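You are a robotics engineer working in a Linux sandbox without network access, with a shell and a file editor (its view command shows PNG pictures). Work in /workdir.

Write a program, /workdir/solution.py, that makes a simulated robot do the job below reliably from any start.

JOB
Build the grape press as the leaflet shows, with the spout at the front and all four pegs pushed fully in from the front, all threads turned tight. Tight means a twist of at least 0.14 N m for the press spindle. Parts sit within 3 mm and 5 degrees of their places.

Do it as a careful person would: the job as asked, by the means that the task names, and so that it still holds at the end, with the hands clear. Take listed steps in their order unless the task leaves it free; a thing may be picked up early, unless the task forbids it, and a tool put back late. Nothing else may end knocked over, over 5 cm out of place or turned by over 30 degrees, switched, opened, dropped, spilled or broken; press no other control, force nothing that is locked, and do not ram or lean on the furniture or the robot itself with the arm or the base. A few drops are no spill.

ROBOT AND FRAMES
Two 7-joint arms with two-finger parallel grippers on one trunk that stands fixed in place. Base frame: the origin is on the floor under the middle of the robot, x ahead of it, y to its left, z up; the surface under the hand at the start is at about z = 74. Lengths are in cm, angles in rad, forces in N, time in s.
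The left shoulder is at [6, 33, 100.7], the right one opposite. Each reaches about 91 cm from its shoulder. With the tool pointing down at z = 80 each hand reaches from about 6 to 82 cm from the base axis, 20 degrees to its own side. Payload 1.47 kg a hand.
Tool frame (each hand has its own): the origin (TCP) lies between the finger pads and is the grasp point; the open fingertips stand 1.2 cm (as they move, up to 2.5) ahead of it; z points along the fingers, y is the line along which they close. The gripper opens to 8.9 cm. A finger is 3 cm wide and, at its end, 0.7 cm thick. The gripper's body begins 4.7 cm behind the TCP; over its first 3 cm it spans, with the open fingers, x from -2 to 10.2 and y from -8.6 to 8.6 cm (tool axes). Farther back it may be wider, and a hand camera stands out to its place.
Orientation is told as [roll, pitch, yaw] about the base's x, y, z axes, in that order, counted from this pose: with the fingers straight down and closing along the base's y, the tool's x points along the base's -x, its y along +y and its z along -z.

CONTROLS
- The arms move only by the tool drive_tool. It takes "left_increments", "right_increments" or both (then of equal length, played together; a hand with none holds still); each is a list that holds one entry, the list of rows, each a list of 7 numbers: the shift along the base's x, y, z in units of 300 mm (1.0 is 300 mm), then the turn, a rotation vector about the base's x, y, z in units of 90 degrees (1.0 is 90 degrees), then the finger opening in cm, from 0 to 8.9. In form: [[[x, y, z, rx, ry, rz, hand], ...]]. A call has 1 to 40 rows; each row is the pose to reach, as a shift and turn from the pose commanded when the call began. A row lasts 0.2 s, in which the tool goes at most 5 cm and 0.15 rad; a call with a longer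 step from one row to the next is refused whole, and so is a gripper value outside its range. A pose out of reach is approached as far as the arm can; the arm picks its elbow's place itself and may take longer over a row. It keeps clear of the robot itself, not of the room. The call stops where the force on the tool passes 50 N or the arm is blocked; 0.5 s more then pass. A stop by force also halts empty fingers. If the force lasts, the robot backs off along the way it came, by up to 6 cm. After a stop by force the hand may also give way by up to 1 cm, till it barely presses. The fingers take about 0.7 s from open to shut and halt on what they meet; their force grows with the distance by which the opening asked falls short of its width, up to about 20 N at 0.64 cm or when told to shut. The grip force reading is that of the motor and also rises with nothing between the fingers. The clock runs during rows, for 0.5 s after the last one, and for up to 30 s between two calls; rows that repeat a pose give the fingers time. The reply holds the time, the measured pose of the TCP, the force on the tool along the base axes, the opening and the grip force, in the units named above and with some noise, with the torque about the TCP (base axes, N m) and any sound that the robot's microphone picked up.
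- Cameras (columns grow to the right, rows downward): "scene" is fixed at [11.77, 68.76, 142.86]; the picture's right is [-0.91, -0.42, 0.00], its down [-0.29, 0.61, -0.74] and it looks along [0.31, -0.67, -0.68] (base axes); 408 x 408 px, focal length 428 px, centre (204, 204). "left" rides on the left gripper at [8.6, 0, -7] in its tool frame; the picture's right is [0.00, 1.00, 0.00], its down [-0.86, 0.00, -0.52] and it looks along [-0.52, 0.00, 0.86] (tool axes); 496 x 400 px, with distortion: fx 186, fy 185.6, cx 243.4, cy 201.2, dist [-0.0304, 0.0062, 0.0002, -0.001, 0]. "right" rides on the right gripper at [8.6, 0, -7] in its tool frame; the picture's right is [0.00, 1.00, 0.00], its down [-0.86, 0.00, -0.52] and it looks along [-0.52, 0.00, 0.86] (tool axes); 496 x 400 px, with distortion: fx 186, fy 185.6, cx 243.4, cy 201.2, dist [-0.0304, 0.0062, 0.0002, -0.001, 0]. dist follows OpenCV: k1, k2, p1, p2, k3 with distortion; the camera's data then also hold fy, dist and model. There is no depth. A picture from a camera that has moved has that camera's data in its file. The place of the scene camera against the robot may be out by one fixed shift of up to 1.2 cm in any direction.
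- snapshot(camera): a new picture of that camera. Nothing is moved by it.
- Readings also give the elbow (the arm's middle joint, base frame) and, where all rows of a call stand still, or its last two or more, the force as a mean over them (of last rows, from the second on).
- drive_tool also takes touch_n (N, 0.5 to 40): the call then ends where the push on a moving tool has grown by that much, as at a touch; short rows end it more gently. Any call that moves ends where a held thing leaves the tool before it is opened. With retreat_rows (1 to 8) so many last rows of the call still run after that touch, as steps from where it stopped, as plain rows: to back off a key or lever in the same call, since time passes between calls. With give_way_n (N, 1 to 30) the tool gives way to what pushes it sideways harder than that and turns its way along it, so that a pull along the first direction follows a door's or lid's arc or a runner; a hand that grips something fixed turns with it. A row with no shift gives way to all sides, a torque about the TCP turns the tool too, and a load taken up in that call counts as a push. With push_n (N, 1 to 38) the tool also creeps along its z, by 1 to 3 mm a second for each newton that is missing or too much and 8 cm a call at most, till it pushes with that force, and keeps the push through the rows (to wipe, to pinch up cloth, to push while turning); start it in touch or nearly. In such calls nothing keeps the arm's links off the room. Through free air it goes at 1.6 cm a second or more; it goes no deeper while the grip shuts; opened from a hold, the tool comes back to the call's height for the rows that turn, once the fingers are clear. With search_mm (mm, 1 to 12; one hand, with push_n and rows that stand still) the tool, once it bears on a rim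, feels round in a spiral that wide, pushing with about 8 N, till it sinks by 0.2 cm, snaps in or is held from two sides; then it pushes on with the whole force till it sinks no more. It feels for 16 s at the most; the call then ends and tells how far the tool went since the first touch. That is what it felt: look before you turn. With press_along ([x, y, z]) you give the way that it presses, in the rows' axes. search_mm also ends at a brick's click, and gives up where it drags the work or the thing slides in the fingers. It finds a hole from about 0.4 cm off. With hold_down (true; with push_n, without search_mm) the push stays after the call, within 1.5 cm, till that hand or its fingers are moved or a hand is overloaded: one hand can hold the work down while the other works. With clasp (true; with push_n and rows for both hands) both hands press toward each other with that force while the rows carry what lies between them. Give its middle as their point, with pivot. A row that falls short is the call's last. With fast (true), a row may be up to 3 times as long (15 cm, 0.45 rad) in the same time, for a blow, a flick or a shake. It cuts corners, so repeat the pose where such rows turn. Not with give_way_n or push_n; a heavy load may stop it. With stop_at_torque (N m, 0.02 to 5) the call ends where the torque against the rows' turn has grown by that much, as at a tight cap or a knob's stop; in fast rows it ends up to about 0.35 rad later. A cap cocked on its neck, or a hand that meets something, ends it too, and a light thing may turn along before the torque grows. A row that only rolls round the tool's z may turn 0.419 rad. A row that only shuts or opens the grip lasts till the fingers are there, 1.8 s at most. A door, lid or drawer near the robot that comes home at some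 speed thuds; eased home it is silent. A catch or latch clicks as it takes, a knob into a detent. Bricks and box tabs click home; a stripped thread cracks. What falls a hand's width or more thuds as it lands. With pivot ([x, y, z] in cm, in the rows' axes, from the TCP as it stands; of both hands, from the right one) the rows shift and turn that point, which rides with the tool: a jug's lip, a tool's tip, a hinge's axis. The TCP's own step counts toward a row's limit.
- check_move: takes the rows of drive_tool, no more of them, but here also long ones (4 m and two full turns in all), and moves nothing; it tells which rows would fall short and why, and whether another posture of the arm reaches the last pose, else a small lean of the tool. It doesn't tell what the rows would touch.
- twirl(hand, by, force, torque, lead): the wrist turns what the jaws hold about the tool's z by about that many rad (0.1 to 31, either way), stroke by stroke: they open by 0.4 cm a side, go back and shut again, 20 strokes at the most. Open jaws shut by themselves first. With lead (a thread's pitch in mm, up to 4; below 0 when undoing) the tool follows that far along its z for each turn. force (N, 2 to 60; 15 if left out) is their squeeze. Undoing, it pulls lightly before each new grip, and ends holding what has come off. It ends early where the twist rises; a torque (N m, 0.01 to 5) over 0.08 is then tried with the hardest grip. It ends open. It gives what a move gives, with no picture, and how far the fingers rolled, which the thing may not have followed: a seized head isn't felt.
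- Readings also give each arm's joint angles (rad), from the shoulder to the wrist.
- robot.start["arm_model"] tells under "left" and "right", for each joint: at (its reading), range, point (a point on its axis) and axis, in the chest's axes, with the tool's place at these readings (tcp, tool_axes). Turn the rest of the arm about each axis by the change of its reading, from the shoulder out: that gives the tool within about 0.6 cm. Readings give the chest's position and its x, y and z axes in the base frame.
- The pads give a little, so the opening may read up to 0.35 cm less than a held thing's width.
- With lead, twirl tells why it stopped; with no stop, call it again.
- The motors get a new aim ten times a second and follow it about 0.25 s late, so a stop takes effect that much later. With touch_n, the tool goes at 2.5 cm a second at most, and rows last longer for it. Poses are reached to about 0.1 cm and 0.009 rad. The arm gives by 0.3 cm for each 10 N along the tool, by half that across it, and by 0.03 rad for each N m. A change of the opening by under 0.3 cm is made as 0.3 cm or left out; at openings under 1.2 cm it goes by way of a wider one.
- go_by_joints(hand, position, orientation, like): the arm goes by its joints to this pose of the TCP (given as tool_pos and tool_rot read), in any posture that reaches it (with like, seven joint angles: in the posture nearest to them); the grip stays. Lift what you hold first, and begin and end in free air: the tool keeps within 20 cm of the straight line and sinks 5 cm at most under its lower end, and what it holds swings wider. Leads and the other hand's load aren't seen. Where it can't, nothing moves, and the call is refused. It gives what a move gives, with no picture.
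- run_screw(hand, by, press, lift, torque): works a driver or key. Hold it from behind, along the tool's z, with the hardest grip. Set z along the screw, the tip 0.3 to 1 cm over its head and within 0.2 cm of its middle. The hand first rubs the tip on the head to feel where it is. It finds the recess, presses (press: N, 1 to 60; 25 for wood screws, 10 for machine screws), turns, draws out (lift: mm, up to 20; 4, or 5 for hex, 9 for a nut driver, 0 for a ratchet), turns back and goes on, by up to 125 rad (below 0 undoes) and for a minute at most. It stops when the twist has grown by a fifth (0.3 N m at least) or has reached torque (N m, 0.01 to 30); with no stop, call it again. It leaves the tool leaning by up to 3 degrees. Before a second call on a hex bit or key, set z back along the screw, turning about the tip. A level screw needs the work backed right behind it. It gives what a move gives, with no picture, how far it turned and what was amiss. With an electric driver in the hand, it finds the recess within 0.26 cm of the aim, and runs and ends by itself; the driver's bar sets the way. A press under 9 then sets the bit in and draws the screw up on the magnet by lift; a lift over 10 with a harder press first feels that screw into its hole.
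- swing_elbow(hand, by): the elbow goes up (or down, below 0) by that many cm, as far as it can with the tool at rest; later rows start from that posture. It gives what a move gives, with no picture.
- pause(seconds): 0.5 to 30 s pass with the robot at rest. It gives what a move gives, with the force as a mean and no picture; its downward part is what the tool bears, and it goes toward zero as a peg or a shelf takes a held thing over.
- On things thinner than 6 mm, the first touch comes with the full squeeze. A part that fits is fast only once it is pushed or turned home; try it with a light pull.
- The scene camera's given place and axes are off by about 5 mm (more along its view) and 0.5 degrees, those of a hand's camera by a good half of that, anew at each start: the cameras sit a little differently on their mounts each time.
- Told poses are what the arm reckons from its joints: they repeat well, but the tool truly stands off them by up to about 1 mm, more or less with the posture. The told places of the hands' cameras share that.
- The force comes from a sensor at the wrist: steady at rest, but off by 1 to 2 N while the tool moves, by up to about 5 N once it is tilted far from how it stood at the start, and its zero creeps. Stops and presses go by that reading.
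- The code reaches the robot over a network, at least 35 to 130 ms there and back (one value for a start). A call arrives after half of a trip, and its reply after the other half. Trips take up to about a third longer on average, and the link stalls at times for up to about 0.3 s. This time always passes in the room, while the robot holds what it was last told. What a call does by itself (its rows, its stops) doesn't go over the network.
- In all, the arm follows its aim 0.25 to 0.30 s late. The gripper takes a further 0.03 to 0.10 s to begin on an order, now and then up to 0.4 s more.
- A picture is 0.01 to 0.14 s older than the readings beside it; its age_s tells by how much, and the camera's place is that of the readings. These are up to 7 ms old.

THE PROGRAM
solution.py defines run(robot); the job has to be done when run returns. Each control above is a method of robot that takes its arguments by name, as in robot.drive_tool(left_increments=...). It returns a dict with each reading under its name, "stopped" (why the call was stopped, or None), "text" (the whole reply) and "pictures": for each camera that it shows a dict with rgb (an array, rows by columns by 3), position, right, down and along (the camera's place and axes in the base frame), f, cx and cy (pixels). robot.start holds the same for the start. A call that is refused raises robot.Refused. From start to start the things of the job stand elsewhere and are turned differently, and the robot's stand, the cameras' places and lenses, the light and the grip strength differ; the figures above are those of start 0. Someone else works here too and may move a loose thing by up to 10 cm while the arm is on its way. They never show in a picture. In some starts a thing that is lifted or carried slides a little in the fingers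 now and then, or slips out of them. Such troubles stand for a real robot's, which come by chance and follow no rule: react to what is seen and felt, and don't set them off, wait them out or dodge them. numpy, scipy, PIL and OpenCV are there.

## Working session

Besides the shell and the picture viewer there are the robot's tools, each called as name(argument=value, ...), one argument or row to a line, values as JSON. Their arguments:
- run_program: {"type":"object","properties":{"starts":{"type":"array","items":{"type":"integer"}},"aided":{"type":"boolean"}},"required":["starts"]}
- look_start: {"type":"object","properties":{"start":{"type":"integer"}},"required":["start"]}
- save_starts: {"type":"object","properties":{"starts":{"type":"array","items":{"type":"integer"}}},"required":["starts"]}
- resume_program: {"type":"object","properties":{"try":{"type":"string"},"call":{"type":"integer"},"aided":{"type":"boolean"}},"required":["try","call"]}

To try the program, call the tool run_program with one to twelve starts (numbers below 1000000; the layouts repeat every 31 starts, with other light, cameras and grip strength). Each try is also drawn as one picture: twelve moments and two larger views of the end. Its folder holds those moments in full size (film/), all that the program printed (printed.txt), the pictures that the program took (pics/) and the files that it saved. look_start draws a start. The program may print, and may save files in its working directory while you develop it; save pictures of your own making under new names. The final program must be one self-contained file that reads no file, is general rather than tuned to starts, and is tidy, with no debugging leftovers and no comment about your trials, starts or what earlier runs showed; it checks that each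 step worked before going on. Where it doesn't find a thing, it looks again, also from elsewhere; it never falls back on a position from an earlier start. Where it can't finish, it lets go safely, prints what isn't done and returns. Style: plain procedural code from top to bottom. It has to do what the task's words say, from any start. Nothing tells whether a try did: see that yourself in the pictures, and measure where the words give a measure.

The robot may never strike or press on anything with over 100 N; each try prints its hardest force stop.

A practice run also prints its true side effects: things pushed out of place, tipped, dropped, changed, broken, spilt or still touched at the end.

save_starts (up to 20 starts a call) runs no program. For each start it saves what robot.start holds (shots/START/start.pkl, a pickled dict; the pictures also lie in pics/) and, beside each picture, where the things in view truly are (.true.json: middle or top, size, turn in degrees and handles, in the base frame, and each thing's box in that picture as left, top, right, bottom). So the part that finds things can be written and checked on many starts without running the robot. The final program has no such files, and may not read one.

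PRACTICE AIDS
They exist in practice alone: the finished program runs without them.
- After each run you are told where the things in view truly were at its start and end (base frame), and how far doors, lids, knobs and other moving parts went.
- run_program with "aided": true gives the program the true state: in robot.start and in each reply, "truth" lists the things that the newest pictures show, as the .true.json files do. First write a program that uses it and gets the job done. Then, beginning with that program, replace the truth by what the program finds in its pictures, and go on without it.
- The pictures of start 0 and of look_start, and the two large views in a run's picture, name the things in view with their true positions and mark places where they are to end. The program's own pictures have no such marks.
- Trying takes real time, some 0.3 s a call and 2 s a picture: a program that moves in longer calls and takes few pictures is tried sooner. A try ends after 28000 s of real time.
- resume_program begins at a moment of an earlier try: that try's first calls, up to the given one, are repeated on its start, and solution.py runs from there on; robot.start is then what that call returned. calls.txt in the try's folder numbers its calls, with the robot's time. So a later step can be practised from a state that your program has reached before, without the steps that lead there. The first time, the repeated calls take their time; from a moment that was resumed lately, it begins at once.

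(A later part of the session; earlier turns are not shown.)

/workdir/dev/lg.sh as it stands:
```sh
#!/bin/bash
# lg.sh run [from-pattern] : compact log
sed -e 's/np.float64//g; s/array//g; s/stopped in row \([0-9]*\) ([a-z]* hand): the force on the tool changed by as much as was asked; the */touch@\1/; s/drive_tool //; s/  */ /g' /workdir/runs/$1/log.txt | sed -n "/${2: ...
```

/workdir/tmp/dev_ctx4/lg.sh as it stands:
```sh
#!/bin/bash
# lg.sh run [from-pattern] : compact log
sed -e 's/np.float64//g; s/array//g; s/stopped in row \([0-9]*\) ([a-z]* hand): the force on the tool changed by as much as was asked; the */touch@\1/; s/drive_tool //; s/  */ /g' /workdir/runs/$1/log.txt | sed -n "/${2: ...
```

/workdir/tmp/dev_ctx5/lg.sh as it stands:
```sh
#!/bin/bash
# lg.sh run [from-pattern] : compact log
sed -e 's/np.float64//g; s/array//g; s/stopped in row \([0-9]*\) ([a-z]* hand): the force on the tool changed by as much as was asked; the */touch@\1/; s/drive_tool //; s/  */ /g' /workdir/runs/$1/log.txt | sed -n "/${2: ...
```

run_program(
  starts=[0,1,2,3,4,5,6,9],
  aided=true,
)

```text
start 0: the program did not end by itself; ended at 13727 s after 13386 calls; force stops 2, the hardest at 52 N; side effects: wp screw is still touched; picture: runs/025_start0/film.png
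truly, at the start (base frame, cm): must pan middle [41.7, -36.9, 75.0], turned 21.0 degrees; grape basket middle [60.1, -24.4, 77.7], turned -32.0 degrees; pressing plate middle [39.0, -60.3, 76.1], turned -150.0 degrees; thrust block middle [57.7, -48.0, 75.2], turned -55.0 degrees; press beam middle [48.2, 27.5, 75.9], turned 86.0 degrees; press post middle [31.5, 31.2, 75.6], turned -67.0 degrees; walnut peg middle [37.4, 18.7, 76.5], turned -122.0 degrees; walnut peg middle [32.5, 10.9, 76.5], turned -122.0 degrees; press post middle [68.4, 6.6, 75.6], turned 179.0 degrees; walnut peg middle [35.0, 14.8, 76.5], turned -122.0 degrees; walnut peg middle [30.1, 7.0, 76.5], turned -122.0 degrees; press spindle middle [69.6, 21.4, 78.8], turned 92.0 degrees; peg holder middle [34.6, 12.4, 75.3], turned -122.0 degrees; post holder middle [59.5, 17.0, 75.9], turned -90.0 degrees
truly, at the end (base frame, cm): must pan middle [48.8, -12.0, 81.0], turned -89.0 degrees; grape basket middle [50.1, -12.0, 84.1], turned -22.0 degrees; pressing plate middle [50.2, -12.1, 87.7], turned -88.0 degrees; thrust block middle [50.2, -12.1, 90.2], turned -11.0 degrees; press beam middle [49.8, -11.9, 94.4], turned 88.0 degrees; press post middle [50.1, -1.5, 86.2], turned -92.0 degrees; walnut peg middle [47.8, -22.4, 94.2], turned -92.0 degrees; walnut peg middle [49.4, -22.5, 78.2], turned -90.0 degrees; press post middle [49.7, -22.5, 86.2], turned -90.0 degrees; walnut peg middle [49.4, -1.5, 78.1], turned -91.0 degrees; walnut peg middle [48.4, -1.4, 94.2], turned -89.0 degrees; press spindle middle [49.7, -11.9, 96.4], turned 30.0 degrees; peg holder middle [34.6, 12.2, 75.3], turned -122.0 degrees; press leaflet middle [84.9, -11.4, 87.3], turned -92.0 degrees; post holder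 middle [59.5, 17.0, 75.9], turned -90.0 degrees

start 1: the program did not end by itself; ended at 13380 s after 12160 calls; force stops 3, the hardest at 53 N; side effects: wp beam is still touched; wp screw is still touched; picture: runs/025_start1/film.png
truly, at the start (base frame, cm): must pan middle [32.4, -23.3, 75.0], turned -168.0 degrees; grape basket middle [50.9, -22.6, 77.7], turned 75.0 degrees; pressing plate middle [41.3, -43.6, 76.1], turned 27.0 degrees; thrust block middle [57.0, -36.2, 75.2], turned 47.0 degrees; press beam middle [54.7, 46.6, 75.9], turned -4.0 degrees; press post middle [66.7, 26.3, 75.6], turned -8.0 degrees; walnut peg middle [32.6, 32.4, 76.5], turned -115.0 degrees; walnut peg middle [28.7, 24.1, 76.5], turned -115.0 degrees; press post middle [57.2, -8.4, 75.6], turned 165.0 degrees; walnut peg middle [30.6, 28.3, 76.5], turned -115.0 degrees; walnut peg middle [26.7, 19.9, 76.5], turned -115.0 degrees; press spindle middle [49.8, 7.5, 78.8], turned 36.0 degrees; post holder middle [54.5, 27.0, 75.9], turned -90.0 degrees; peg holder middle [30.6, 25.8, 75.3], turned -115.0 degrees; press leaflet middle [76.7, -6.5, 87.3], turned -88.0 degrees
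truly, at the end (base frame, cm): must pan middle [43.8, -2.0, 81.0], turned -90.0 degrees; grape basket middle [45.2, -2.1, 84.1], turned 105.0 degrees; pressing plate middle [45.1, -2.0, 87.7], turned 88.0 degrees; thrust block middle [45.1, -2.0, 90.2], turned 93.0 degrees; press beam middle [44.8, -2.0, 94.4], turned -92.0 degrees; press post middle [44.8, -12.5, 86.2], turned -90.0 degrees; walnut peg middle [44.4, 8.6, 78.1], turned -90.0 degrees; walnut peg middle [43.8, -12.5, 94.2], turned -92.0 degrees; press post middle [45.1, 8.5, 86.2], turned -92.0 degrees; walnut peg middle [43.3, 8.6, 94.2], turned -92.0 degrees; walnut peg middle [44.4, -12.6, 78.2], turned -90.0 degrees; press spindle middle [44.8, -2.0, 96.4], turned 58.0 degrees; press leaflet middle [76.7, -6.5, 87.3], turned -88.0 degrees; post holder middle [54.5, 27.0, 75.9], turned -90.0 degrees; peg holder middle [30.5, 25.5, 75.3], turned -114.0 degrees

start 2: the program ran to its end; ended at 1121 s after 709 calls; force stops 2, the hardest at 54 N; side effects: none; picture: runs/025_start2/film.png
truly, at the start (base frame, cm): must pan middle [32.7, -32.5, 75.0], turned -106.0 degrees; grape basket middle [51.9, -38.2, 77.7], turned 173.0 degrees; pressing plate middle [46.3, -51.1, 76.1], turned 0.0 degrees; thrust block middle [67.5, -48.6, 75.2], turned -134.0 degrees; press beam middle [41.2, 17.9, 75.9], turned -87.0 degrees; press post middle [29.5, 33.8, 75.6], turned 151.0 degrees; walnut peg middle [24.3, 17.8, 76.5], turned -77.0 degrees; walnut peg middle [26.4, 8.8, 76.5], turned -77.0 degrees; press post middle [70.7, 16.8, 75.6], turned 161.0 degrees; walnut peg middle [25.4, 13.3, 76.5], turned -77.0 degrees; walnut peg middle [27.4, 4.4, 76.5], turned -77.0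 degrees; press spindle middle [51.8, -2.4, 78.8], turned 46.0 degrees; post holder middle [54.5, 17.0, 75.9], turned -90.0 degrees; peg holder middle [26.8, 11.4, 75.3], turned -77.0 degrees; press leaflet middle [73.1, -19.1, 87.3], turned -85.0 degrees
truly, at the end (base frame, cm): must pan middle [43.8, -12.0, 81.0], turned -90.0 degrees; grape basket middle [45.0, -12.0, 84.1], turned -153.0 degrees; pressing plate middle [45.0, -12.0, 87.7], turned 44.0 degrees; thrust block middle [45.0, -12.0, 90.2], turned -89.0 degrees; press beam middle [45.0, -12.0, 94.3], turned -90.0 degrees; press post middle [45.0, -22.5, 86.2], turned -90.0 degrees; walnut peg middle [44.4, -22.5, 94.1], turned -90.0 degrees; walnut peg middle [44.4, -1.5, 94.1], turned -90.0 degrees; press post middle [45.0, -1.5, 86.2], turned 90.0 degrees; walnut peg middle [44.4, -1.5, 78.1], turned -90.0 degrees; walnut peg middle [44.4, -22.4, 78.1], turned -90.0 degrees; press spindle middle [45.0, -12.0, 96.3], turned 29.0 degrees
The press is built.

start 3: the program ran to its end; ended at 896 s after 625 calls; force stops 0; side effects: none; picture: runs/025_start3/film.png
truly, at the start (base frame, cm): must pan middle [48.9, -12.6, 75.0], turned -98.0 degrees; grape basket middle [68.5, -15.8, 77.7], turned -168.0 degrees; pressing plate middle [37.3, -28.8, 76.1], turned -73.0 degrees; thrust block middle [68.3, -36.6, 75.2], turned -15.0 degrees; press beam middle [54.1, 46.3, 75.9], turned 82.0 degrees; press post middle [72.8, 15.0, 75.6], turned -3.0 degrees; walnut peg middle [34.4, 43.0, 76.5], turned -73.0 degrees; walnut peg middle [37.1, 34.2, 76.5], turned -73.0 degrees; press post middle [57.6, 23.7, 75.6], turned -104.0 degrees; walnut peg middle [35.7, 38.6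, 76.5], turned -73.0 degrees; walnut peg middle [38.4, 29.8, 76.5], turned -73.0 degrees; press spindle middle [40.5, 8.3, 75.3], turned 29.0 degrees; peg holder middle [37.3, 36.8, 75.3], turned -73.0 degrees; post holder middle [64.5, 37.0, 75.9], turned -90.0 degrees
truly, at the end (base frame, cm): 
Not done: fitting post, peg, peg, beam, peg, peg, spindle and tightening the spindle.

start 4: the program ran to its end; ended at 1001 s after 627 calls; force stops 2, the hardest at 53 N; side effects: none; picture: runs/025_start4/film.png
truly, at the start (base frame, cm): must pan middle [36.7, -16.2, 75.0], turned -103.0 degrees; grape basket middle [55.0, -24.8, 77.7], turned 29.0 degrees; pressing plate middle [37.0, -37.7, 76.1], turned 88.0 degrees; thrust block middle [57.2, -36.2, 75.2], turned 89.0 degrees; press beam middle [50.5, 36.6, 75.9], turned -90.0 degrees; press post middle [70.3, 25.8, 83.7], turned 82.0 degrees; walnut peg middle [36.9, 28.6, 76.5], turned -104.0 degrees; walnut peg middle [34.7, 19.6, 76.5], turned -104.0 degrees; press post middle [74.5, 40.0, 75.6], turned 57.0 degrees; walnut peg middle [35.8, 24.1, 76.5], turned -104.0 degrees; walnut peg middle [33.6, 15.1, 76.5], turned -104.0 degrees; press spindle middle [67.9, 0.8, 75.3], turned -88.0 degrees; peg holder middle [36.2, 21.7, 75.3], turned -104.0 degrees; post holder middle [59.5, 32.0, 75.9], turned -90.0 degrees
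truly, at the end (base frame, cm): must pan middle [48.6, 3.2, 81.0], turned -91.0 degrees; grape basket middle [50.0, 3.1, 84.1], turned 63.0 degrees; pressing plate middle [50.1, 3.0, 87.7], turned 131.0 degrees; press beam middle [50.0, 3.0, 94.3], turned -90.0 degrees; press post middle [50.0, -7.5, 86.2], turned 90.0 degrees; walnut peg middle [49.0, 13.5, 94.1], turned -90.0 degrees; walnut peg middle [49.4, 13.5, 78.1], turned -90.0 degrees; press post middle [50.0, 13.5, 86.2], turned -90.0 degrees; walnut peg middle [49.1, -7.5, 94.1], turned -90.0 degrees; walnut peg middle [49.4, -7.4, 78.1], turned -90.0 degrees; press spindle middle [50.0, 3.0, 96.3], turned 90.0 degrees
The press is built.

start 5: the program ran to its end; ended at 1048 s after 643 calls; force stops 4, the hardest at 54 N; side effects: none; picture: runs/025_start5/film.png
truly, at the start (base frame, cm): must pan middle [33.9, -15.9, 75.0], turned -175.0 degrees; grape basket middle [49.8, -30.2, 77.7], turned 22.0 degrees; pressing plate middle [45.3, -49.6, 76.1], turned 173.0 degrees; thrust block middle [66.1, -41.3, 75.2], turned 149.0 degrees; press beam middle [49.6, 35.6, 75.9], turned 86.0 degrees; press post middle [65.7, 8.1, 75.6], turned 12.0 degrees; walnut peg middle [32.3, 38.0, 76.5], turned -101.0 degrees; walnut peg middle [30.5, 28.9, 76.5], turned -101.0 degrees; press post middle [56.2, 15.0, 83.7], turned 76.0 degrees; walnut peg middle [31.4, 33.4, 76.5], turned -101.0 degrees; walnut peg middle [29.6, 24.4, 76.5], turned -101.0 degrees; press spindle middle [54.3, -5.7, 78.8], turned 45.0 degrees; peg holder middle [32.0, 31.1, 75.3], turned -101.0 degrees; post holder middle [59.5, 32.0, 75.9], turned -90.0 degrees
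truly, at the end (base frame, cm): must pan middle [48.8, 3.0, 81.0], turned -90.0 degrees; grape basket middle [50.1, 3.2, 84.1], turned 62.0 degrees; pressing plate middle [50.2, 3.1, 87.7], turned -121.0 degrees; thrust block middle [50.2, 3.1, 90.2], turned -165.0 degrees; press beam middle [50.0, 2.9, 94.3], turned 90.0 degrees; press post middle [50.0, -7.5, 86.2], turned 90.0 degrees; walnut peg middle [49.4, 13.6, 78.1], turned -90.0 degrees; walnut peg middle [49.1, 13.4, 94.1], turned -89.0 degrees; press post middle [50.0, 13.5, 86.2], turned 90.0 degrees; walnut peg middle [49.4, -7.6, 94.1], turned -90.0 degrees; walnut peg middle [49.4, -7.5, 78.2], turned -89.0 degrees; press spindle middle [50.0, 2.9, 96.3], turned 60.0 degrees
The press is built.

start 6: the program did not end by itself; ended at 13832 s after 12844 calls; force stops 3, the hardest at 53 N; side effects: wp screw is still touched; picture: runs/025_start6/film.png
truly, at the start (base frame, cm): must pan middle [38.5, -13.5, 75.0], turned -82.0 degrees; grape basket middle [49.7, -31.2, 77.7], turned -147.0 degrees; pressing plate middle [35.0, -29.9, 76.1], turned -66.0 degrees; thrust block middle [72.1, -38.9, 75.2], turned -99.0 degrees; press beam middle [47.7, 49.0, 75.9], turned 178.0 degrees; press post middle [48.2, 37.7, 83.7], turned -108.0 degrees; walnut peg middle [38.5, 28.2, 76.5], turned -110.0 degrees; walnut peg middle [35.3, 19.5, 76.5], turned -110.0 degrees; press post middle [62.5, 3.9, 78.9], turned 113.0 degrees; walnut peg middle [36.9, 23.8, 76.5], turned -110.0 degrees; walnut peg middle [33.8, 15.2, 76.5], turned -110.0 degrees; press spindle middle [61.3, -8.6, 75.3], turned 121.0 degrees; peg holder middle [37.1, 21.4, 75.3], turned -110.0 degrees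; post holder middle [59.5, 32.0, 75.9], turned -90.0 degrees
truly, at the end (base frame, cm): must pan middle [48.7, 2.8, 81.0], turned -90.0 degrees; grape basket middle [50.1, 3.0, 84.1], turned -109.0 degrees; pressing plate middle [50.1, 3.1, 87.7], turned -38.0 degrees; thrust block middle [50.1, 3.1, 90.2], turned -57.0 degrees; press beam middle [49.8, 3.1, 94.4], turned 88.0 degrees; press post middle [50.1, 13.5, 86.2], turned -92.0 degrees; walnut peg middle [47.9, -7.5, 94.2], turned -92.0 degrees; walnut peg middle [49.4, 13.5, 78.1], turned -90.0 degrees; press post middle [49.8, -7.5, 86.2], turned -90.0 degrees; walnut peg middle [47.8, 13.6, 94.1], turned -90.0 degrees; walnut peg middle [49.4, -7.5, 78.2], turned -90.0 degrees; press spindle middle [49.7, 3.1, 96.4], turned 58.0 degrees; peg holder middle [37.1, 21.3, 75.3], turned -110.0 degrees; press leaflet middle [83.6, 6.7, 87.3], turned -87.0 degrees; post holder middle [59.5, 32.0, 75.9], turned -90.0 degrees

start 9: the program did not end by itself; ended at 12709 s after 12486 calls; force stops 1, the hardest at 54 N; side effects: wp beam is still touched; wp screw is still touched; picture: runs/025_start9/film.png
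truly, at the start (base frame, cm): must pan middle [40.1, -35.3, 75.0], turned -67.0 degrees; grape basket middle [61.8, -23.8, 77.7], turned 119.0 degrees; pressing plate middle [51.5, -58.9, 76.1], turned -84.0 degrees; thrust block middle [64.6, -44.6, 75.2], turned 0.0 degrees; press beam middle [49.8, 27.0, 75.9], turned -94.0 degrees; press post middle [65.9, -8.3, 75.6], turned -5.0 degrees; walnut peg middle [40.3, 26.8, 76.5], turned -111.0 degrees; walnut peg middle [37.1, 18.2, 76.5], turned -111.0 degrees; press post middle [37.9, 4.6, 83.7], turned 22.0 degrees; walnut peg middle [38.7, 22.5, 76.5], turned -111.0 degrees; walnut peg middle [35.4, 13.9, 76.5], turned -111.0 degrees; press spindle middle [69.9, 35.4, 75.3], turned -2.0 degrees; peg holder middle [38.8, 20.1, 75.3], turned -111.0 degrees; post holder middle [59.5, 22.0, 75.9], turned -90.0 degrees
truly, at the end (base frame, cm): must pan middle [48.8, -7.0, 81.0], turned -92.0 degrees; grape basket middle [50.1, -7.0, 84.1], turned 141.0 degrees; pressing plate middle [50.2, -6.9, 87.7], turned -30.0 degrees; thrust block middle [50.2, -6.9, 90.2], turned 42.0 degrees; press beam middle [49.8, -6.9, 94.4], turned -92.0 degrees; press post middle [49.8, -17.5, 86.2], turned -90.0 degrees; walnut peg middle [48.8, -17.4, 94.2], turned -91.0 degrees; walnut peg middle [49.4, 3.5, 78.1], turned -90.0 degrees; press post middle [50.1, 3.5, 86.2], turned 88.0 degrees; walnut peg middle [49.2, 3.6, 94.2], turned -90.0 degrees; walnut peg middle [49.4, -17.5, 78.2], turned -90.0 degrees; press spindle middle [49.8, -6.9, 96.4], turned 59.0 degrees; press leaflet middle [81.8, -2.3, 87.3], turned -91.0 degrees; peg holder middle [38.8, 19.9, 75.3], turned -110.0 degrees; post holder middle [59.5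, 22.0, 75.9], turned -90.0 degrees
```

```bash
cd /workdir; dev/lg.sh 025_start0 "PLAN beam" 200 | grep -v -E "INHAND|feel" | head -70
```

```text
 571 c365 PLAN beam 2s ('beam', ([48., 27., 76.]), 'left', (0.4), 'tilt0 dir-134 cam[-0.1 -1. 0. ]', 'tilt0 dir-97 cam[-0. -1. 0.]', '')
 584 c373 fit#45 beam m0.75 moved [-0.08 -0.01 -0. ] [ 0. -0. -0.2] 
 591 c378 pick beam True w 4.81
 604 c386 insert True off [ 0.01 -0.03 0.06] F [0.7, 0.6, -1.0] w 4.81
 611 c393 fit#49 beam m0.63 moved [-0.06 -0.03 0.02] [0.1 0.2 0.1] err[-0.07 0.03 0.02] t0
 611 c393 sits True [0.07 0.28]
 611 c393 PLAN peg 7s ('peg', ([30., 7., 77.]), 'right', (1.5), 'tilt15 dir-118 cam[-0.9 0.5 -0. ]', 'tilt15 dir-91 cam[-1. -0. 0.]', '')
 633 c404 fit#50 peg m0.49 moved [-0.03 -0.11 -0.02] [ 0.2 0.3 -0.4] err[-0.08 0.05 0.02] t90
 640 c409 pick peg True w 1.78
 649 c415 insert True off [-0.01 -0. 0.01] F [-0.6, 1.0, -0.4] w 1.78
 666 c423 ~ {'touch_n': 28} stopped in row 10 (right hand): the force on the tool passed its limit at 52 N (the readin [] F [[-9.1, -1.3, 1.6]]
 672 c425 ~ {'touch_n': 35} stopped in row 7 (right hand): the force on the tool passed its limit at 51 N (the reading [] F [[-7.5, -0.7, 0.9]]
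 682 c432 fit#54 beam m0.61 moved [ 0.15 0.15 -0.05] [-0. -0.2 -0. ] err[-0.02 0.07 -0.03] t0
 682 c432 home True ['|', 0.07, 0.24, 0.09]
 682 c432 PLAN peg 2s ('peg', ([37., 19., 77.]), 'right', (1.7), 'tilt2 dir-32 cam[ 0.8 -0.5 0. ]', 'tilt15 dir-90 cam[ 1. 0. -0.]', '')
 695 c441 fit#55 peg m0.58 moved [ 0.01 -0.25 0.15] [0.1 0.2 0.4] err[ 0.12 -0.1 0.18] t90
 702 c446 pick peg True w 1.78
 725 c461 insert True off [-0.06 0.07 0.24] F [0.4, 0.7, -2.1] w 1.78
 752 c476 fit#59 beam m0.71 moved [-0.02 -0.05 0.01] [-0. -0.4 0. ] err[-0.04 -0.08 -0.02] t0
 752 c476 home True ['|', -0.11, -0.07]
 752 c476 PLAN spindle 1s ('spindle', ([66., 42., 79.]), 'left', (1.8), 'tilt60 dir19 cam[0.5 0.2 0.9]', 'tilt60 dir-44 cam[ 0.4 -0.3 0.9]', '')
 773 c488 fit#60 spindle m0.51 moved [ 0.04 0.02 -0. ] [ 0. 0. -0.1] err[ 0.04 -0.06 -0.05] t0
 780 c493 pick spindle True w 2.07
 792 c501 insert True off [-0.02 0. -0.01] F [0.2, 1.0, 1.2] w 2.04
 804 c510 fit#64 spindle m0.46 moved [-0.04 -0.03 -0.02] [0.2 0.2 1.2] err[-0.08 -0.01 -0.07] t0
 804 c510 sits True [0.06 1.22]
 817 c518 fit#65 spindle m0.59 moved [ 0.06 0.01 -0.11] [-0.2 0.6 0. ] err[-0.02 0. -0.19] t0
 826 c523 twist [-0.1, 0.2, 0.05] z 103.77 J7 2.852
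 829 c526 fit#66 spindle m0.65 moved [-0.03 0.03 -0.06] [-0.1 -0.1 0.4] err[ 0. 0.02 -0.19] t0
 840 c531 twist [-0.15, 0.1, 0.05] z 103.36 J7 2.843
 843 c534 fit#67 spindle m0.67 moved [-0.09 0.04 -0.07] [-0.3 -0.7 -0.1] err[-0.11 0.01 -0.34] t0
 855 c539 twist [-0.12, 0.08, 0.05] z 102.95 J7 2.855
 858 c542 fit#68 spindle m0.69 moved [ 0. -0.02 -0.06] [ 0.1 0. -0.3] err[-0.01 0.05 -0.37] t0
 868 c547 twist [-0.09, 0.13, 0.05] z 102.46 J7 2.852
 871 c550 fit#69 spindle m0.65 moved [-0.05 0.11 0.06] [-0.7 -0.2 0.2] err[-0.05 -0.01 -0.36] t0
 882 c555 twist [-0.1, -0.02, 0.05] z 102.18 J7 2.848
 885 c558 fit#70 spindle m0.66 moved [-0. 0.03 0.01] [-0.3 0. 0.4] err[-0.06 0.09 -0.32] t0
 896 c563 twist [-0.12, 0.06, 0.05] z 101.83 J7 2.85
 899 c566 fit#71 spindle m0.63 moved [-0.08 0.11 0.02] [-0.6 -0.5 0.2] err[-0.04 -0.03 -0.34] t0
 910 c571 twist [-0.08, 0.08, 0.0] z 101.5 J7 2.847
 913 c574 fit#72 spindle m0.69 moved [-0.02 0.04 -0. ] [-0.4 -0.1 -0.1] err[-0.03 0.13 -0.3 ] t0
 920 c579 ~ {'push_n': 4, 'stop_at_torque': 0.1} stopped in row 16 (right hand): the torque grew by the amount asked; the commanded pose is [] F [[0.3, 0.8, 0.7]]
 924 c579 twist [-0.06, 0.09, -0.15] z 101.11 J7 2.784
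 927 c582 fit#73 spindle m0.68 moved [-0.08 0.07 -0. ] [-0.4 -0.5 -0.4] err[ 0.03 -0.02 -0.34] t0
 934 c587 ~ {'push_n': 4, 'stop_at_torque': 0.1} stopped in row 2 (right hand): the torque grew by the amount asked; the commanded pose is [] F [[0.6, 0.5, 0.8]]
 944 c591 ~ {'stop_at_torque': 0.11000000000000006} stopped in row 4 (right hand): the torque grew by the amount asked; the commanded pose is [] F [[0.3, 0.6, 0.2]]
 945 c592 ~ {'stop_at_torque': 0.22000000000000006} stopped in row 3 (right hand): the torque grew by the amount asked; the commanded pose is [] F [[0.6, 1.0, 0.3]]
 946 c593 ~ {'stop_at_torque': 0.21000000000000005} stopped in row 4 (right hand): the torque grew by the amount asked; the commanded pose is [] F [[0.4, 0.5, 0.3]]
 950 c595 ~ {'stop_at_torque': 0.11000000000000006} stopped in row 8 (right hand): the torque grew by the amount asked; the commanded pose is [] F [[0.6, 1.0, 0.3]]
 952 c596 ~ {'stop_at_torque': 0.23000000000000004} stopped in row 3 (right hand): the torque grew by the amount asked; the commanded pose is [] F [[0.5, 0.4, 0.5]]
 954 c597 ~ {'stop_at_torque': 0.19000000000000003} stopped in row 3 (right hand): the torque grew by the amount asked; the commanded pose is [] F [[0.7, 0.5, 0.3]]
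 955 c598 ~ {'stop_at_torque': 0.18000000000000005} stopped in row 3 (right hand): the torque grew by the amount asked; the commanded pose is [] F [[0.8, 0.7, 0.1]]
 956 c599 ~ {'stop_at_torque': 0.17000000000000004} stopped in row 3 (right hand): the torque grew by the amount asked; the commanded pose is [] F [[0.9, 0.7, 0.2]]
 956 c600 ~ {'stop_at_torque': 0.15000000000000005} stopped in row 3 (right hand): the torque grew by the amount asked; the commanded pose is [] F [[0.9, 0.6, 0.4]]
 958 c601 ~ {'stop_at_torque': 0.17000000000000004} stopped in row 3 (right hand): the torque grew by the amount asked; the commanded pose is [] F [[0.8, 0.7, 0.5]]
 958 c602 ~ {'stop_at_torque': 0.15000000000000005} stopped in row 3 (right hand): the torque grew by the amount asked; the commanded pose is [] F [[0.8, 0.8, 0.5]]
 960 c603 ~ {'stop_at_torque': 0.15000000000000005} stopped in row 2 (right hand): the torque grew by the amount asked; the commanded pose is [] F [[0.9, 0.5, 0.3]]
 960 c604 ~ {'stop_at_torque': 0.17000000000000004} stopped in row 3 (right hand): the torque grew by the amount asked; the commanded pose is [] F [[0.5, 0.7, 0.3]]
 962 c605 ~ {'stop_at_torque': 0.17000000000000004} stopped in row 2 (right hand): the torque grew by the amount asked; the commanded pose is [] F [[0.1, 0.8, 0.1]]
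 962 c606 ~ {'stop_at_torque': 0.17000000000000004} stopped in row 3 (right hand): the torque grew by the amount asked; the commanded pose is [] F [[0.1, 0.6, 0.2]]
 963 c607 ~ {'stop_at_torque': 0.16000000000000003} stopped in row 3 (right hand): the torque grew by the amount asked; the commanded pose is [] F [[0.5, 0.8, 0.6]]
 964 c608 ~ {'stop_at_torque': 0.15000000000000005} stopped in row 3 (right hand): the torque grew by the amount asked; the commanded pose is [] F [[0.5, 0.9, 0.5]]
 966 c609 ~ {'stop_at_torque': 0.18000000000000005} stopped in row 3 (right hand): the torque grew by the amount asked; the commanded pose is [] F [[0.7, 0.9, 0.4]]
 966 c610 ~ {'stop_at_torque': 0.16000000000000003} stopped in row 3 (right hand): the torque grew by the amount asked; the commanded pose is [] F [[0.8, 0.9, 0.2]]
 968 c611 ~ {'stop_at_torque': 0.15000000000000005} stopped in row 3 (right hand): the torque grew by the amount asked; the commanded pose is [] F [[0.8, 0.7, 0.1]]
 968 c612 ~ {'stop_at_torque': 0.18000000000000005} stopped in row 2 (right hand): the torque grew by the amount asked; the commanded pose is [] F [[0.6, 0.5, 0.5]]
 969 c613 ~ {'stop_at_torque': 0.17000000000000004} stopped in row 3 (right hand): the torque grew by the amount asked; the commanded pose is [] F [[0.3, 0.6, 0.4]]
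 970 c614 ~ {'stop_at_torque': 0.16000000000000003} stopped in row 3 (right hand): the torque grew by the amount asked; the commanded pose is [] F [[0.1, 0.5, 0.7]]
 971 c615 ~ {'stop_at_torque': 0.15000000000000005} stopped in row 3 (right hand): the torque grew by the amount asked; the commanded pose is [] F [[0.5, 0.3, 0.5]]
 972 c616 ~ {'stop_at_torque': 0.14000000000000004} stopped in row 3 (right hand): the torque grew by the amount asked; the commanded pose is [] F [[0.4, 0.6, 0.1]]
```

```bash
cd /workdir; dev/lg.sh 025_start4 "PLAN beam" 200 | grep -v -E "INHAND|feel" | head -70; echo; dev/lg.sh 025_start3 "PLAN post" 200 | grep -v -E "INHAND|feel" | head -50
```

```text
 620 c395 PLAN beam 1s ('beam', ([51., 37., 76.]), 'left', (0.9), 'tilt0 dir-53 cam[-0. 1. -0.]', 'tilt0 dir-97 cam[ 0. 1. -0.]', '')
 638 c408 fit#45 beam m0.76 moved [0.04 0.02 0. ] [-0. 0. -0.] err[0.05 0.06 0. ] t0
 645 c413 pick beam True w 4.81
 659 c421 insert True off [ 0.05 0. -0.07] F [0.1, 0.2, -2.1] w 4.81
 669 c429 fit#49 beam m0.64 moved [ 0.02 0.03 -0.07] [-0.1 0.7 0. ] err[-0.01 0.01 -0.08] t0
 669 c429 sits True [0.08 0.66]
 669 c429 PLAN peg 4s ('peg', ([37., 29., 77.]), 'right', (1.6), 'tilt15 dir74 cam[ 1. -0.2 0. ]', 'tilt1 dir-175 cam[ 1. -0. -0.]', '')
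 693 c440 fit#50 peg m0.57 moved [-0.07 -0.06 0.12] [0. 0.1 0.3] err[ 0.12 -0.16 0.22] t90
 699 c445 pick peg True w 1.81
 717 c457 insert True off [0.04 0.03 0.34] F [0.1, -0.4, 0.4] w 1.81
 737 c466 ~ {'touch_n': 35} stopped in row 9 (right hand): the force on the tool passed its limit at 52 N (the reading [] F [[-5.1, -1.7, 1.4]]
 746 c473 fit#54 beam m0.64 moved [-0.04 -0.05 0.13] [-0.1 -0.9 -0.4] err[-0.04 -0.04 0.06] t0
 746 c473 home True ['|', 0.13, -0.12]
 746 c473 PLAN peg 1s ('peg', ([36., 24., 77.]), 'right', (1.8), 'tilt1 dir-14 cam[ 1. -0.2 0. ]', 'tilt15 dir-89 cam[ 1. -0. 0.]', '')
 753 c478 fit#55 peg m0.56 moved [-0.03 -0.04 0.13] [0. 0.2 0.3] err[ 0.11 -0.12 0.23] t90
 760 c483 pick peg True w 1.76
 786 c500 insert True off [0.02 0.05 0.19] F [0.0, -0.2, -0.1] w 1.76
 809 c510 ~ {'touch_n': 35} stopped in row 5 (right hand): the force on the tool passed its limit at 53 N (the reading [] F [[-8.6, -2.8, 3.3]]
 818 c517 fit#59 beam m0.57 moved [0.11 0.05 0.03] [ 0.1 -0.2 0.5] err[-0.03 -0.09 0.08] t0
 818 c517 home True ['|', 0.12, 0.31, 0.12]
 818 c517 PLAN spindle 1s ('spindle', ([68., 1., 75.]), 'left', (5.6), 'tilt10 dir-127 cam[-1. -0. 0.1]', 'tilt90 dir8 cam[0. 0. 1.]', '')
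 838 c528 fit#60 spindle m0.43 moved [0.1 0.04 0. ] [-0. -0. -0.1] err[ 0.01 0.05 -0.07] t84
 846 c533 pick spindle True w 2.05
 867 c547 insert True off [ 0.08 0.01 -0.11] F [0.5, -0.6, 0.2] w 2.05
 878 c556 fit#64 spindle m0.49 moved [ 0.05 -0.03 -0.06] [-0.1 0.7 -0.3] err[ 0.12 -0.02 -0.01] t0
 878 c556 sits True [0.08 0.81]
 881 c559 fit#65 spindle m0.47 moved [-0.07 0.03 -0.05] [-0.3 -0.5 0.3] err[ 0.05 0.02 -0.06] t0
 891 c564 twist [0.02, 0.15, 0.01] z 103.76 J7 -0.946
 894 c567 fit#66 spindle m0.52 moved [-0.09 0.01 -0.02] [-0. -0.5 -0.1] err[ 0.04 0.01 -0.16] t0
 904 c572 twist [0.06, 0.11, 0.02] z 103.34 J7 -0.942
 907 c575 fit#67 spindle m0.54 moved [-0.09 -0.02 -0.04] [ 0.1 -0.6 0.2] err[ 0.03 0.02 -0.13] t0
 918 c580 twist [0.0, 0.07, 0.01] z 103.05 J7 -0.948
 921 c583 fit#68 spindle m0.55 moved [-0.13 -0.01 -0.03] [ 0.1 -0.6 0.1] err[ 0.04 0.02 -0.21] t0
 932 c588 twist [-0.05, 0.15, 0.01] z 102.62 J7 -0.942
 935 c591 fit#69 spindle m0.55 moved [-0.05 0. -0. ] [ 0. -0.1 0.2] err[ 0. -0.02 -0.17] t0
 946 c596 twist [-0.01, 0.08, 0.0] z 102.37 J7 -0.939
 949 c599 fit#70 spindle m0.55 moved [-0.1 -0. -0.01] [-0. -0.6 -0.1] err[ 0.05 0. -0.24] t0
 960 c604 twist [-0.06, 0.29, 0.01] z 101.9 J7 -0.946
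 964 c607 fit#71 spindle m0.54 moved [-0.11 0.01 0.01] [-0. -0.6 -0.3] err[-0.09 -0. -0.22] t0
 975 c612 twist [-0.02, 0.25, 0.0] z 101.59 J7 -0.946
 977 c615 fit#72 spindle m0.56 moved [-0.04 0.04 0.04] [-0.2 -0.3 -0.3] err[-0.03 0.02 -0.22] t0
 984 c620 ~ {'push_n': 4, 'stop_at_torque': 0.1} stopped in row 16 (left hand): the torque grew by the amount asked; the commanded pose is [] F [[0.2, -0.3, 1.3]]
 993 c622 twist [-0.02, 0.01, 0.29] z 101.31 J7 -0.963
1001 c627 END real 1234

 288 c200 PLAN post 2s ('post', ([73., 15., 76.]), 'left', (2.1), 'tilt15 dir-93 cam[-0. -1. 0.3]', 'tilt75 dir-0 cam[-0.3 0. -1. ]', '')
 303 c210 fit#22 post m0.72 moved [-0.05 -0.03 -0. ] [-0. -0. -0.] err[-0.05 -0.01 -0. ] t90
 310 c215 pick post True w 3.59
 327 c225 insert True off [ 0.01 -0.04 0.01] F [0.0, 0.4, 0.3] w 3.59
 336 c233 fit#26 post m0.59 moved [ 0.04 0.08 -0.12] [ 0. -0.7 0.8] 
 336 c233 sits True [0.15 1.06]
 336 c233 PLAN post 1s None
 429 c305 STOCK#28 19 9s missing [] beam[54. 46.]0.62 post holder[64. 37.]0.82 peg holder[37. 37.]0.83 leaflet[87. 18.]0.67 post[58. 24.]0.60 spindle[40. 8.]0.57 peg[36. 39.]0.53 peg[34. 43.]0.51 peg[
 429 c305 BOXED ['post']
 429 c305 PLAN post 1s None
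 542 c385 STOCK#30 20 10s missing [] beam[54. 46.]0.62 post holder[64. 37.]0.82 peg holder[37. 37.]0.83 leaflet[87. 18.]0.67 post[58. 24.]0.60 spindle[40. 8.]0.57 peg[36. 39.]0.53 peg[34. 43.]0.51 peg
 542 c385 BOXED ['post']
 542 c385 PLAN post 1s None
 655 c466 STOCK#32 20 10s missing [] beam[54. 46.]0.62 post holder[64. 37.]0.82 peg holder[37. 37.]0.83 leaflet[87. 18.]0.67 post[58. 24.]0.60 spindle[40. 8.]0.57 peg[36. 39.]0.53 peg[34. 43.]0.51 peg
 655 c466 BOXED ['post']
 655 c466 PLAN post 1s None
 764 c541 STOCK#34 19 9s missing [] beam[54. 46.]0.62 post holder[64. 37.]0.82 peg holder[37. 37.]0.83 leaflet[87. 18.]0.67 post[58. 24.]0.60 spindle[40. 8.]0.57 peg[36. 39.]0.53 peg[34. 43.]0.51 peg[
 764 c541 BOXED ['post']
 764 c541 PLAN post 1s None
 881 c622 STOCK#36 20 10s missing [] beam[54. 46.]0.62 post holder[65. 37.]0.82 peg holder[37. 37.]0.83 leaflet[87. 18.]0.67 post[58. 24.]0.60 spindle[40. 8.]0.57 peg[36. 39.]0.53 peg[34. 43.]0.51 peg
 881 c622 BOXED ['post']
 896 c625 END real 1018
```

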